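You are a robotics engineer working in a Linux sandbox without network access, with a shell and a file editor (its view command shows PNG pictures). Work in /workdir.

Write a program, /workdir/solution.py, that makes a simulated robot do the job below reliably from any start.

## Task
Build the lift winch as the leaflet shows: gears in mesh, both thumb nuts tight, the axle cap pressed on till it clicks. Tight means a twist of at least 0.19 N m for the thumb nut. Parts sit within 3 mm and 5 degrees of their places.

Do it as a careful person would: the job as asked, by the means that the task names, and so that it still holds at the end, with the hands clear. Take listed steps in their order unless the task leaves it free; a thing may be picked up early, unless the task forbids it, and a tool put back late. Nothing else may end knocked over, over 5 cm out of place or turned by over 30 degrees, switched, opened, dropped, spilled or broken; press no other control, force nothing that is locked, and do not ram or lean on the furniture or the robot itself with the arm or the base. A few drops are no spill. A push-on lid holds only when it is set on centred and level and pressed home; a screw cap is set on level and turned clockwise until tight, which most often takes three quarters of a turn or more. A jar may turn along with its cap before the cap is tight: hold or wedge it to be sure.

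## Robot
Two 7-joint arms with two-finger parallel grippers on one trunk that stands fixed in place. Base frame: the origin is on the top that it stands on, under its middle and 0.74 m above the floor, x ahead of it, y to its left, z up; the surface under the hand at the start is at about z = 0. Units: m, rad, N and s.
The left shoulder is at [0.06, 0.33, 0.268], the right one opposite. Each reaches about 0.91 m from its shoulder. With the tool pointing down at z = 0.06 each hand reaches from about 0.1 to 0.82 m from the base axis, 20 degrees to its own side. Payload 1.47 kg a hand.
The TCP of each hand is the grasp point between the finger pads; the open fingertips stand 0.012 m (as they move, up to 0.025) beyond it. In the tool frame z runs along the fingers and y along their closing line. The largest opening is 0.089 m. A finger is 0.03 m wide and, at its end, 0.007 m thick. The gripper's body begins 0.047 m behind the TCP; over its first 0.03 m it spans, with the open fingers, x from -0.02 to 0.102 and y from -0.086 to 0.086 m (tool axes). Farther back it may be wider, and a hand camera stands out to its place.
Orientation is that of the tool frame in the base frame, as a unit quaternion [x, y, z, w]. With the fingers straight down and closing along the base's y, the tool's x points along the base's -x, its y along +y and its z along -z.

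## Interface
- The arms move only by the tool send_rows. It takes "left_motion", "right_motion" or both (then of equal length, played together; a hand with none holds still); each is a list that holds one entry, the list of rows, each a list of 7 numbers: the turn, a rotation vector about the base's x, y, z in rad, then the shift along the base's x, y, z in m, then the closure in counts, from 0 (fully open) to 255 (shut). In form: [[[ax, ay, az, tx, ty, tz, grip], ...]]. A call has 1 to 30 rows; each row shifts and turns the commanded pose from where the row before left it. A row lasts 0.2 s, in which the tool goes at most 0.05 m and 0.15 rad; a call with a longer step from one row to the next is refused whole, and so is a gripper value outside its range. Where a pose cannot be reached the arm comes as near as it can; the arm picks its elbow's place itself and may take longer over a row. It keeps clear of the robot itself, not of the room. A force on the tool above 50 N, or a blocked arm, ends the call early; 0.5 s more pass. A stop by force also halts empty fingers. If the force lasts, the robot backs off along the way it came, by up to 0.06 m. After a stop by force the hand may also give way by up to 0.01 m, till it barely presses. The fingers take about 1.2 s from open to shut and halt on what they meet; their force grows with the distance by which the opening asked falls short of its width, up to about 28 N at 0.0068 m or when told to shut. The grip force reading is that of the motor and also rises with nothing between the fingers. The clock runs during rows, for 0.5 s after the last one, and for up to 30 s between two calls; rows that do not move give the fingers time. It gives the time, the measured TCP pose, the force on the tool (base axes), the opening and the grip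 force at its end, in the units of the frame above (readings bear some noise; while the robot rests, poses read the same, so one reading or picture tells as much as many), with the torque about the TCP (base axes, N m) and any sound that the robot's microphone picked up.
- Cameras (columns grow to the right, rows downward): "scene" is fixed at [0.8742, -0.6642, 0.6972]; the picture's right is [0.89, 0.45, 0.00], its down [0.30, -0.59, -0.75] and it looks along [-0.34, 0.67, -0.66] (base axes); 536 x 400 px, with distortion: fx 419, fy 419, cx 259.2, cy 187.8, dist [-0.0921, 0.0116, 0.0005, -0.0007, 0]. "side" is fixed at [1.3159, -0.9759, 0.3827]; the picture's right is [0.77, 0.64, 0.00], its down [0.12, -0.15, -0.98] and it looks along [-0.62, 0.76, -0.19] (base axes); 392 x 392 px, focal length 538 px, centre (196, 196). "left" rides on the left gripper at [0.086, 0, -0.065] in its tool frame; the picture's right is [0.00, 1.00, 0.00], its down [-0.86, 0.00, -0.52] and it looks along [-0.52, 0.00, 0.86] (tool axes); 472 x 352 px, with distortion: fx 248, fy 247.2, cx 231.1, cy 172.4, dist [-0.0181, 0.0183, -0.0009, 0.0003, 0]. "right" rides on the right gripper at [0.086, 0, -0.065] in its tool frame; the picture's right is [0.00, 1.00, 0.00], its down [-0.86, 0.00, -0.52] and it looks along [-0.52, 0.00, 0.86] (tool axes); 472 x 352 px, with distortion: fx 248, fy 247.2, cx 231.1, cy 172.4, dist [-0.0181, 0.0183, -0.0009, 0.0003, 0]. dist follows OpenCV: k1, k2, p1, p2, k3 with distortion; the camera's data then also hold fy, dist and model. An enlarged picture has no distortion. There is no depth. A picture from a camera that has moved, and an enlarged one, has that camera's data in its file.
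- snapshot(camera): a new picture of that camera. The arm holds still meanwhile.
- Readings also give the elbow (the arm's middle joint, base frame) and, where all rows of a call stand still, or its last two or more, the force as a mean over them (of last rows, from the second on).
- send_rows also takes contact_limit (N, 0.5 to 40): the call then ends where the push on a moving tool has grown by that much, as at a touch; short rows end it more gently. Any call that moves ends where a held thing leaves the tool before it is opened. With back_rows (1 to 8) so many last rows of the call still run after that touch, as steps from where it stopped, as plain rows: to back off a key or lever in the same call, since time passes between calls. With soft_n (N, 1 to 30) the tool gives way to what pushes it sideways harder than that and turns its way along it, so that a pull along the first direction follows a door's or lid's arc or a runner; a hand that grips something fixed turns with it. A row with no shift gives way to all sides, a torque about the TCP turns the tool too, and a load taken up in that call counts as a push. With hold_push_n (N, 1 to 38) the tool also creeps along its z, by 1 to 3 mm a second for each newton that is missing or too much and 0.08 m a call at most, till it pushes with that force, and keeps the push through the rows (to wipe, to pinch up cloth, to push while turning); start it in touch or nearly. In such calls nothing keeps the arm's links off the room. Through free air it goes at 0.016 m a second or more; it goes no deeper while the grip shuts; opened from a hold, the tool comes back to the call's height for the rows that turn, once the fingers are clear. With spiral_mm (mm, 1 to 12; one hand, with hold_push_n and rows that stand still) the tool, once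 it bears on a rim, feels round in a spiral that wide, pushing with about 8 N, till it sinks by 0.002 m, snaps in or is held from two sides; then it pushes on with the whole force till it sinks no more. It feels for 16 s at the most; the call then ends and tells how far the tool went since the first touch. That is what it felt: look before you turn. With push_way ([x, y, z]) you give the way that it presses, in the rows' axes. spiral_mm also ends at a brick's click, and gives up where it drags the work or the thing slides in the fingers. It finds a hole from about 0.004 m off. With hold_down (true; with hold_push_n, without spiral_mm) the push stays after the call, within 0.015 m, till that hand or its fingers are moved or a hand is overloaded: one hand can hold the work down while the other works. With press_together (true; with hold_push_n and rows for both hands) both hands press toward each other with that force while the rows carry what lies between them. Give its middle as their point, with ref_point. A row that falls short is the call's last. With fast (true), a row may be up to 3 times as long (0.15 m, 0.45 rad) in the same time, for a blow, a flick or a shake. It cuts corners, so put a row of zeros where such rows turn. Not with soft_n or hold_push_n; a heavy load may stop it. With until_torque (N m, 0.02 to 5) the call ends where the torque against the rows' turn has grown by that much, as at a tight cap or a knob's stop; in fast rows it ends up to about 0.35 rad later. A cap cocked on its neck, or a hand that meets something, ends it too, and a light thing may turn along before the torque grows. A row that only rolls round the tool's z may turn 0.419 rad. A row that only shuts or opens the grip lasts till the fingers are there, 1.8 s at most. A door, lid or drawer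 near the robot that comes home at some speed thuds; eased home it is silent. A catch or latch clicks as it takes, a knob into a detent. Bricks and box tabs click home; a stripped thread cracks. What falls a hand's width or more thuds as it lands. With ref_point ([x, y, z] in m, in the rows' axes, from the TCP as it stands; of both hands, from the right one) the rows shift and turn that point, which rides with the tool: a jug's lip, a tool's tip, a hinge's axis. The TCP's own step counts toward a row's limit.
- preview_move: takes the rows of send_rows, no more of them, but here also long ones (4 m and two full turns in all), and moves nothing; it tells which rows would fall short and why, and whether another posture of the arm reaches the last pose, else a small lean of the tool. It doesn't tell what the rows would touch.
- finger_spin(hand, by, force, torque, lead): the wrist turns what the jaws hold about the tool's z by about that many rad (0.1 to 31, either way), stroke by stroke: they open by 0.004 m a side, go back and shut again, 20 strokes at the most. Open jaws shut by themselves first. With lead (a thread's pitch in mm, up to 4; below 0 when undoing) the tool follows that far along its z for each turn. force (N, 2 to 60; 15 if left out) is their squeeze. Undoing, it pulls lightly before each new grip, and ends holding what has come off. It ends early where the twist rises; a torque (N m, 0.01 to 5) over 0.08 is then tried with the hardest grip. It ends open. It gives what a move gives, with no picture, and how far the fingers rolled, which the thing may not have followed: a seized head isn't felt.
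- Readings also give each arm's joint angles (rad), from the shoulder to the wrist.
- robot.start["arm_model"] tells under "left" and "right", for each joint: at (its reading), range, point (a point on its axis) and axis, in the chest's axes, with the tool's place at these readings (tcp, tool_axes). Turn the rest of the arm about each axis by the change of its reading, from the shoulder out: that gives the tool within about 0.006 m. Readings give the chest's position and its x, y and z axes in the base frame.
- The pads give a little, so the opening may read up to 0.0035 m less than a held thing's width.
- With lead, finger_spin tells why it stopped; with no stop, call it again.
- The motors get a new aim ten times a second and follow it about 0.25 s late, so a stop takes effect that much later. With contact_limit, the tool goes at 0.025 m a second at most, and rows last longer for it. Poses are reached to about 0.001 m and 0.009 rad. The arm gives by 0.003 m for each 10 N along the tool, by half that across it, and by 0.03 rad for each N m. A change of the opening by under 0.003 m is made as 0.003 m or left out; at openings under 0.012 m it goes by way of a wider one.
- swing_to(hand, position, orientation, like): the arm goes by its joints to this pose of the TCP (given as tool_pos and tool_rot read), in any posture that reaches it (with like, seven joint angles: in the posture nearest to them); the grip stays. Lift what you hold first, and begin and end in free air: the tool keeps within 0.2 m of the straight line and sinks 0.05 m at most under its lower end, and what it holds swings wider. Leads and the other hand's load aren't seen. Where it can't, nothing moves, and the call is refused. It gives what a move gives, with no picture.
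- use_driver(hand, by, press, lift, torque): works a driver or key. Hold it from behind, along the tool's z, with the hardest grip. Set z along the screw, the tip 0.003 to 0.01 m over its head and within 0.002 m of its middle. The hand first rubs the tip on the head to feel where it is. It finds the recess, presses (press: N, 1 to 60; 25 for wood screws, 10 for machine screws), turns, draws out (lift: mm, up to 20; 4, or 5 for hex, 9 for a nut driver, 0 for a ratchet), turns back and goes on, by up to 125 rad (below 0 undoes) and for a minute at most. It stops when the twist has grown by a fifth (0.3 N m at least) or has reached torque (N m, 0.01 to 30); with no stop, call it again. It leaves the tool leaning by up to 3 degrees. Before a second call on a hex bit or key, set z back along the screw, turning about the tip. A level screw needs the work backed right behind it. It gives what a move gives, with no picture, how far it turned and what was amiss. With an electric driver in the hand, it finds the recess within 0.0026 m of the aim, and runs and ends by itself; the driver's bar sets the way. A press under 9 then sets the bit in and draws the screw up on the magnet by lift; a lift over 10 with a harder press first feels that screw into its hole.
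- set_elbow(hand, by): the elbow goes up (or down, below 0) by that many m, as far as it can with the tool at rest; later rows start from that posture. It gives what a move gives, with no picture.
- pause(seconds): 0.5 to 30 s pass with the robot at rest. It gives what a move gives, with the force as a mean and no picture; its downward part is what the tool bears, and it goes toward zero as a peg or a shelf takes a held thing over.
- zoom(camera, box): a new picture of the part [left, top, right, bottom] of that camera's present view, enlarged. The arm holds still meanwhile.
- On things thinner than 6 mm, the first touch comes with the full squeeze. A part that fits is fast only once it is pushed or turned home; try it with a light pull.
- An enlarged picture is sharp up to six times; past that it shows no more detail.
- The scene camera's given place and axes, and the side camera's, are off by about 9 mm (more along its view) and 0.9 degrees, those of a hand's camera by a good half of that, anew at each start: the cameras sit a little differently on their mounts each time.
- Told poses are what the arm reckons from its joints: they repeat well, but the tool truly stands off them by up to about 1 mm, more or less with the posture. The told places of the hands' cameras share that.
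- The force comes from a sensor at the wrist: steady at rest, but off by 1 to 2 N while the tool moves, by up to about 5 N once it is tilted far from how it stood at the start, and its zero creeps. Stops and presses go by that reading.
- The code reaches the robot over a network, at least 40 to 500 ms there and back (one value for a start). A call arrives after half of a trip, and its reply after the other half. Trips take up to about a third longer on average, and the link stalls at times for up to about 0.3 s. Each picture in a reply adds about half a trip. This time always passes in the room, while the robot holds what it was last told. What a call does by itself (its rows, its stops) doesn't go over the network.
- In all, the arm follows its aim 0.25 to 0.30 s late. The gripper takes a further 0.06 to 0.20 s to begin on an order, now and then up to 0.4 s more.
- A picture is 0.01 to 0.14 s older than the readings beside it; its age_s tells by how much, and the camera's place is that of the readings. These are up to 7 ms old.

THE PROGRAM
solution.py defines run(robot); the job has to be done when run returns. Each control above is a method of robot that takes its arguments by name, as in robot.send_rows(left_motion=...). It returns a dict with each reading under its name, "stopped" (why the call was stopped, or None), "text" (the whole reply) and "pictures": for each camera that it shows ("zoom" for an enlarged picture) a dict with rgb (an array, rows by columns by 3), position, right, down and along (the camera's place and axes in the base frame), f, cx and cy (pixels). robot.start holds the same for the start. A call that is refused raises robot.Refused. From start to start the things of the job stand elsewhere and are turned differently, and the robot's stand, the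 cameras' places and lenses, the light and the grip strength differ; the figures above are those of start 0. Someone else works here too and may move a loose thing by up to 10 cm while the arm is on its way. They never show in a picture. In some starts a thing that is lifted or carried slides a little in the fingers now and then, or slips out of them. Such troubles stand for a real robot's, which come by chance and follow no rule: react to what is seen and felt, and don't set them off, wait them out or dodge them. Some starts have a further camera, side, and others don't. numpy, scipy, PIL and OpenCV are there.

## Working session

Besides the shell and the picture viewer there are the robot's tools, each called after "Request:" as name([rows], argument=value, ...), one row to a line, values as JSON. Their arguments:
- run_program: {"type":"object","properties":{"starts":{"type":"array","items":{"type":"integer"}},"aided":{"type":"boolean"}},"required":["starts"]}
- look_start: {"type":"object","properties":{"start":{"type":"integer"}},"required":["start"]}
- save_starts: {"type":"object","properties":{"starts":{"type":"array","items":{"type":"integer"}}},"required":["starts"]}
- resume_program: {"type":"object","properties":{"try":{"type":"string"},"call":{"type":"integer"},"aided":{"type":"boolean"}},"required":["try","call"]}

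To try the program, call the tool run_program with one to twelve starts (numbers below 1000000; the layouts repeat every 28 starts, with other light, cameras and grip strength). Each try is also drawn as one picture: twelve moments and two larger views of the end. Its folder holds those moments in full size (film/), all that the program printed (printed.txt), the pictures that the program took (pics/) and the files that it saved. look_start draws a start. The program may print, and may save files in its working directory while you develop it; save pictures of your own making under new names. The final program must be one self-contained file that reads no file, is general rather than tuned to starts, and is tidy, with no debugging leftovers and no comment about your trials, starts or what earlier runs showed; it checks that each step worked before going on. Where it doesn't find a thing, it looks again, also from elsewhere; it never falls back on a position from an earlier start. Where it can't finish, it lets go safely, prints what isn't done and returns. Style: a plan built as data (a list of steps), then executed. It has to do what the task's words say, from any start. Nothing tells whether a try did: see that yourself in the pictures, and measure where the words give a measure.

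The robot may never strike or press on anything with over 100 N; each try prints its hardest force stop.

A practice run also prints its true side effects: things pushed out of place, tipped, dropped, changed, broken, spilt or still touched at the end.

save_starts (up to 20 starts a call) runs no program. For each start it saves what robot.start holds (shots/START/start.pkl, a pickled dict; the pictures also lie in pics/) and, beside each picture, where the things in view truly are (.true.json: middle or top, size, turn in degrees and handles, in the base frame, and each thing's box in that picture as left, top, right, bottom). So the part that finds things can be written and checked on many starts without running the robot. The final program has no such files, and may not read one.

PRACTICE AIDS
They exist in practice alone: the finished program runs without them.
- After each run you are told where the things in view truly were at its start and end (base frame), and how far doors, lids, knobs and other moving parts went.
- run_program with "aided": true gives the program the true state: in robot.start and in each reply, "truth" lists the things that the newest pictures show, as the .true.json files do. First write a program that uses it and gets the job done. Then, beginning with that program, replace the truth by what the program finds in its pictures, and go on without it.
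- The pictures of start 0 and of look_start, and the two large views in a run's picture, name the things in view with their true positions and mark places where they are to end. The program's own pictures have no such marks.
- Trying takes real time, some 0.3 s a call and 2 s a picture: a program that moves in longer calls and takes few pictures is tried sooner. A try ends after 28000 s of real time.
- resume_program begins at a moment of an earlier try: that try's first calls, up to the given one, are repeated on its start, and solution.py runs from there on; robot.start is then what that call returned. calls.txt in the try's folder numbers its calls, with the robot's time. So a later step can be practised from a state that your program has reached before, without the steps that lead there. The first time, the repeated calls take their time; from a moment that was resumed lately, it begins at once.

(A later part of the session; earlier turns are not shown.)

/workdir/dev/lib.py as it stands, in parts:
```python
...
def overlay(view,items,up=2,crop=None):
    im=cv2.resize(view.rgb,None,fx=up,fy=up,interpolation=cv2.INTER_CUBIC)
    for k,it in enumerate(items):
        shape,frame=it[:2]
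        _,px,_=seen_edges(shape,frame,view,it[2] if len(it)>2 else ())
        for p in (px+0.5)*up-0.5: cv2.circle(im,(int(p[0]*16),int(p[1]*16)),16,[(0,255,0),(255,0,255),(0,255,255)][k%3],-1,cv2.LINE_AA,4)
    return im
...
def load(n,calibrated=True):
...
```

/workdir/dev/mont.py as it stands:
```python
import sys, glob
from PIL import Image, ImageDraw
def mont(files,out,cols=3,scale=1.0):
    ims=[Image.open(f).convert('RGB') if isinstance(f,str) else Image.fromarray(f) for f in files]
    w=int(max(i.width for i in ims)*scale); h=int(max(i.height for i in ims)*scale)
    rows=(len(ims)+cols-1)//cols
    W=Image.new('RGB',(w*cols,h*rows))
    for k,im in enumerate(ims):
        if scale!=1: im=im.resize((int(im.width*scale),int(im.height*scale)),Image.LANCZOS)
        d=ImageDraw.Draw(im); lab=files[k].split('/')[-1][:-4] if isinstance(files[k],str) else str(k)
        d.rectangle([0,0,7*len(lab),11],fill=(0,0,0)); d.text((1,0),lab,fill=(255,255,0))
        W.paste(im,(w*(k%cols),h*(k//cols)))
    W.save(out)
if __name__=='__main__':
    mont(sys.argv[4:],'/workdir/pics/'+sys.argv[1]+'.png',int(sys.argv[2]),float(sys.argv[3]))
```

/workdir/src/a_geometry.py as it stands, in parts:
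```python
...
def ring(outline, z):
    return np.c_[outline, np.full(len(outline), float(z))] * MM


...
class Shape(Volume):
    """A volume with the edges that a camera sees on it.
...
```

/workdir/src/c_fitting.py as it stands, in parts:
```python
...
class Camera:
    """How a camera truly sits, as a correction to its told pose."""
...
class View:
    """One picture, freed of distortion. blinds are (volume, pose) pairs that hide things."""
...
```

View /workdir/pics/m.png

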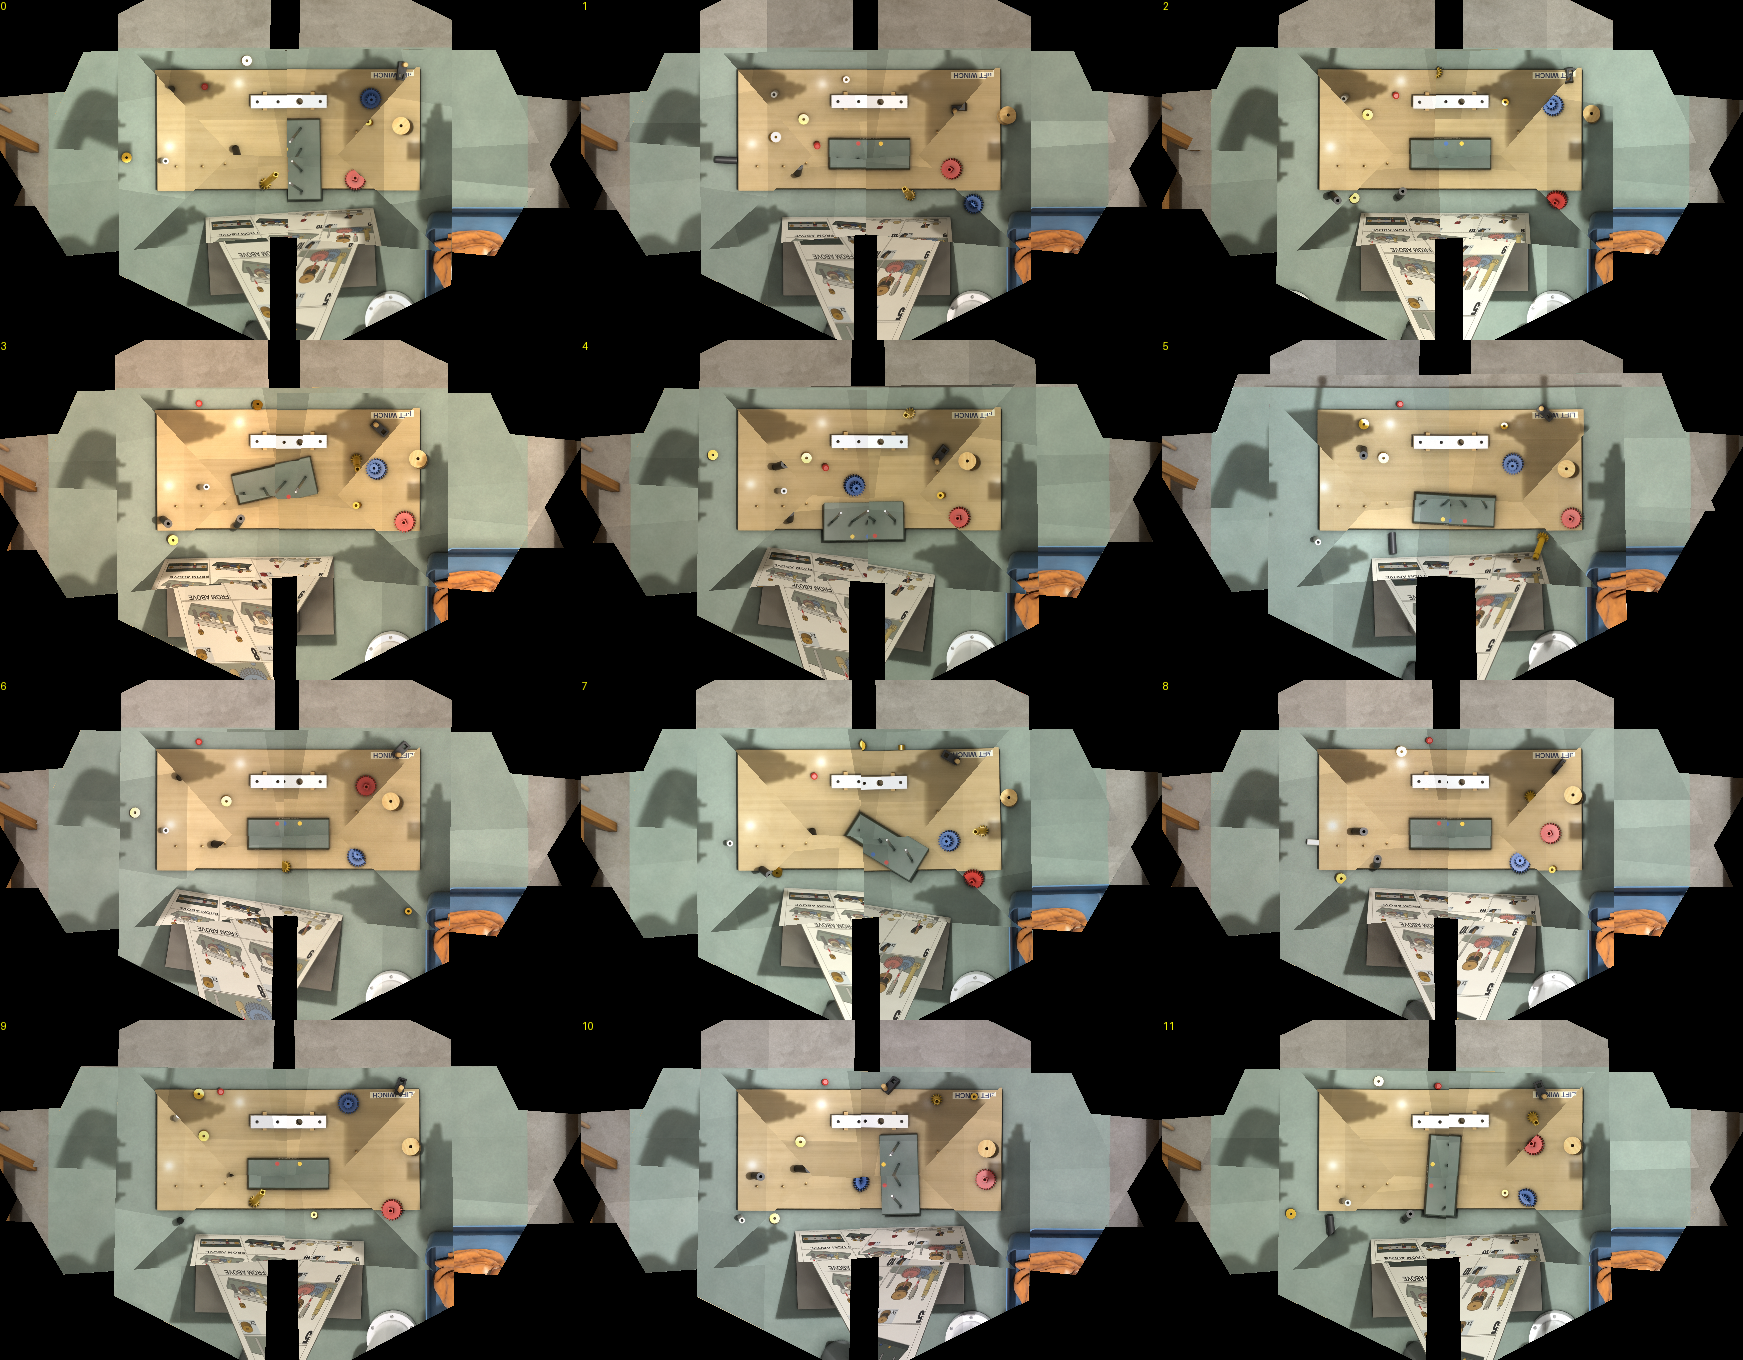

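```bash
cd /workdir/dev; python - <<'E'
from lib import *
cams,pan,cal=load(9)
def rbox(x0,x1,y0,y1,r,n=3):
    pts=[]
    for (cx,cy,a0) in ((x1-r,y1-r,0),(x0+r,y1-r,90),(x0+r,y0+r,180),(x1-r,y0+r,270)):
        for a in np.radians(a0+np.linspace(0,90,n+1)): pts.append((cx+r*np.cos(a),cy+r*np.sin(a)))
    return np.array(pts)
def build(x1,y1,h,inset): return Shape([np.array([ring(rbox(-50,x1-inset,-700,y1-inset,20),0),ring(rbox(-50,x1,-700,y1,25),h)])],spacing=5)
s=pickle.load(open('/workdir/shots/0/start.pkl','rb'))
sv=[View(s['pictures'][k],Camera()) for k in('scene','side')]
ims=[overlay(v,[(build(325,-420,80,8),np.eye(4)),(build(325,-420,120,8),np.eye(4))],up=1) for v in pan[:3]]
mont([ims[0][:400,:600],ims[1][:400,800:],ims[2][300:,800:]]+[overlay(v,[(build(325,-420,80,8),np.eye(4))],up=1) for v in sv],'/workdir/pics/m.png',3,1)
E
```

```text
(no output)
```

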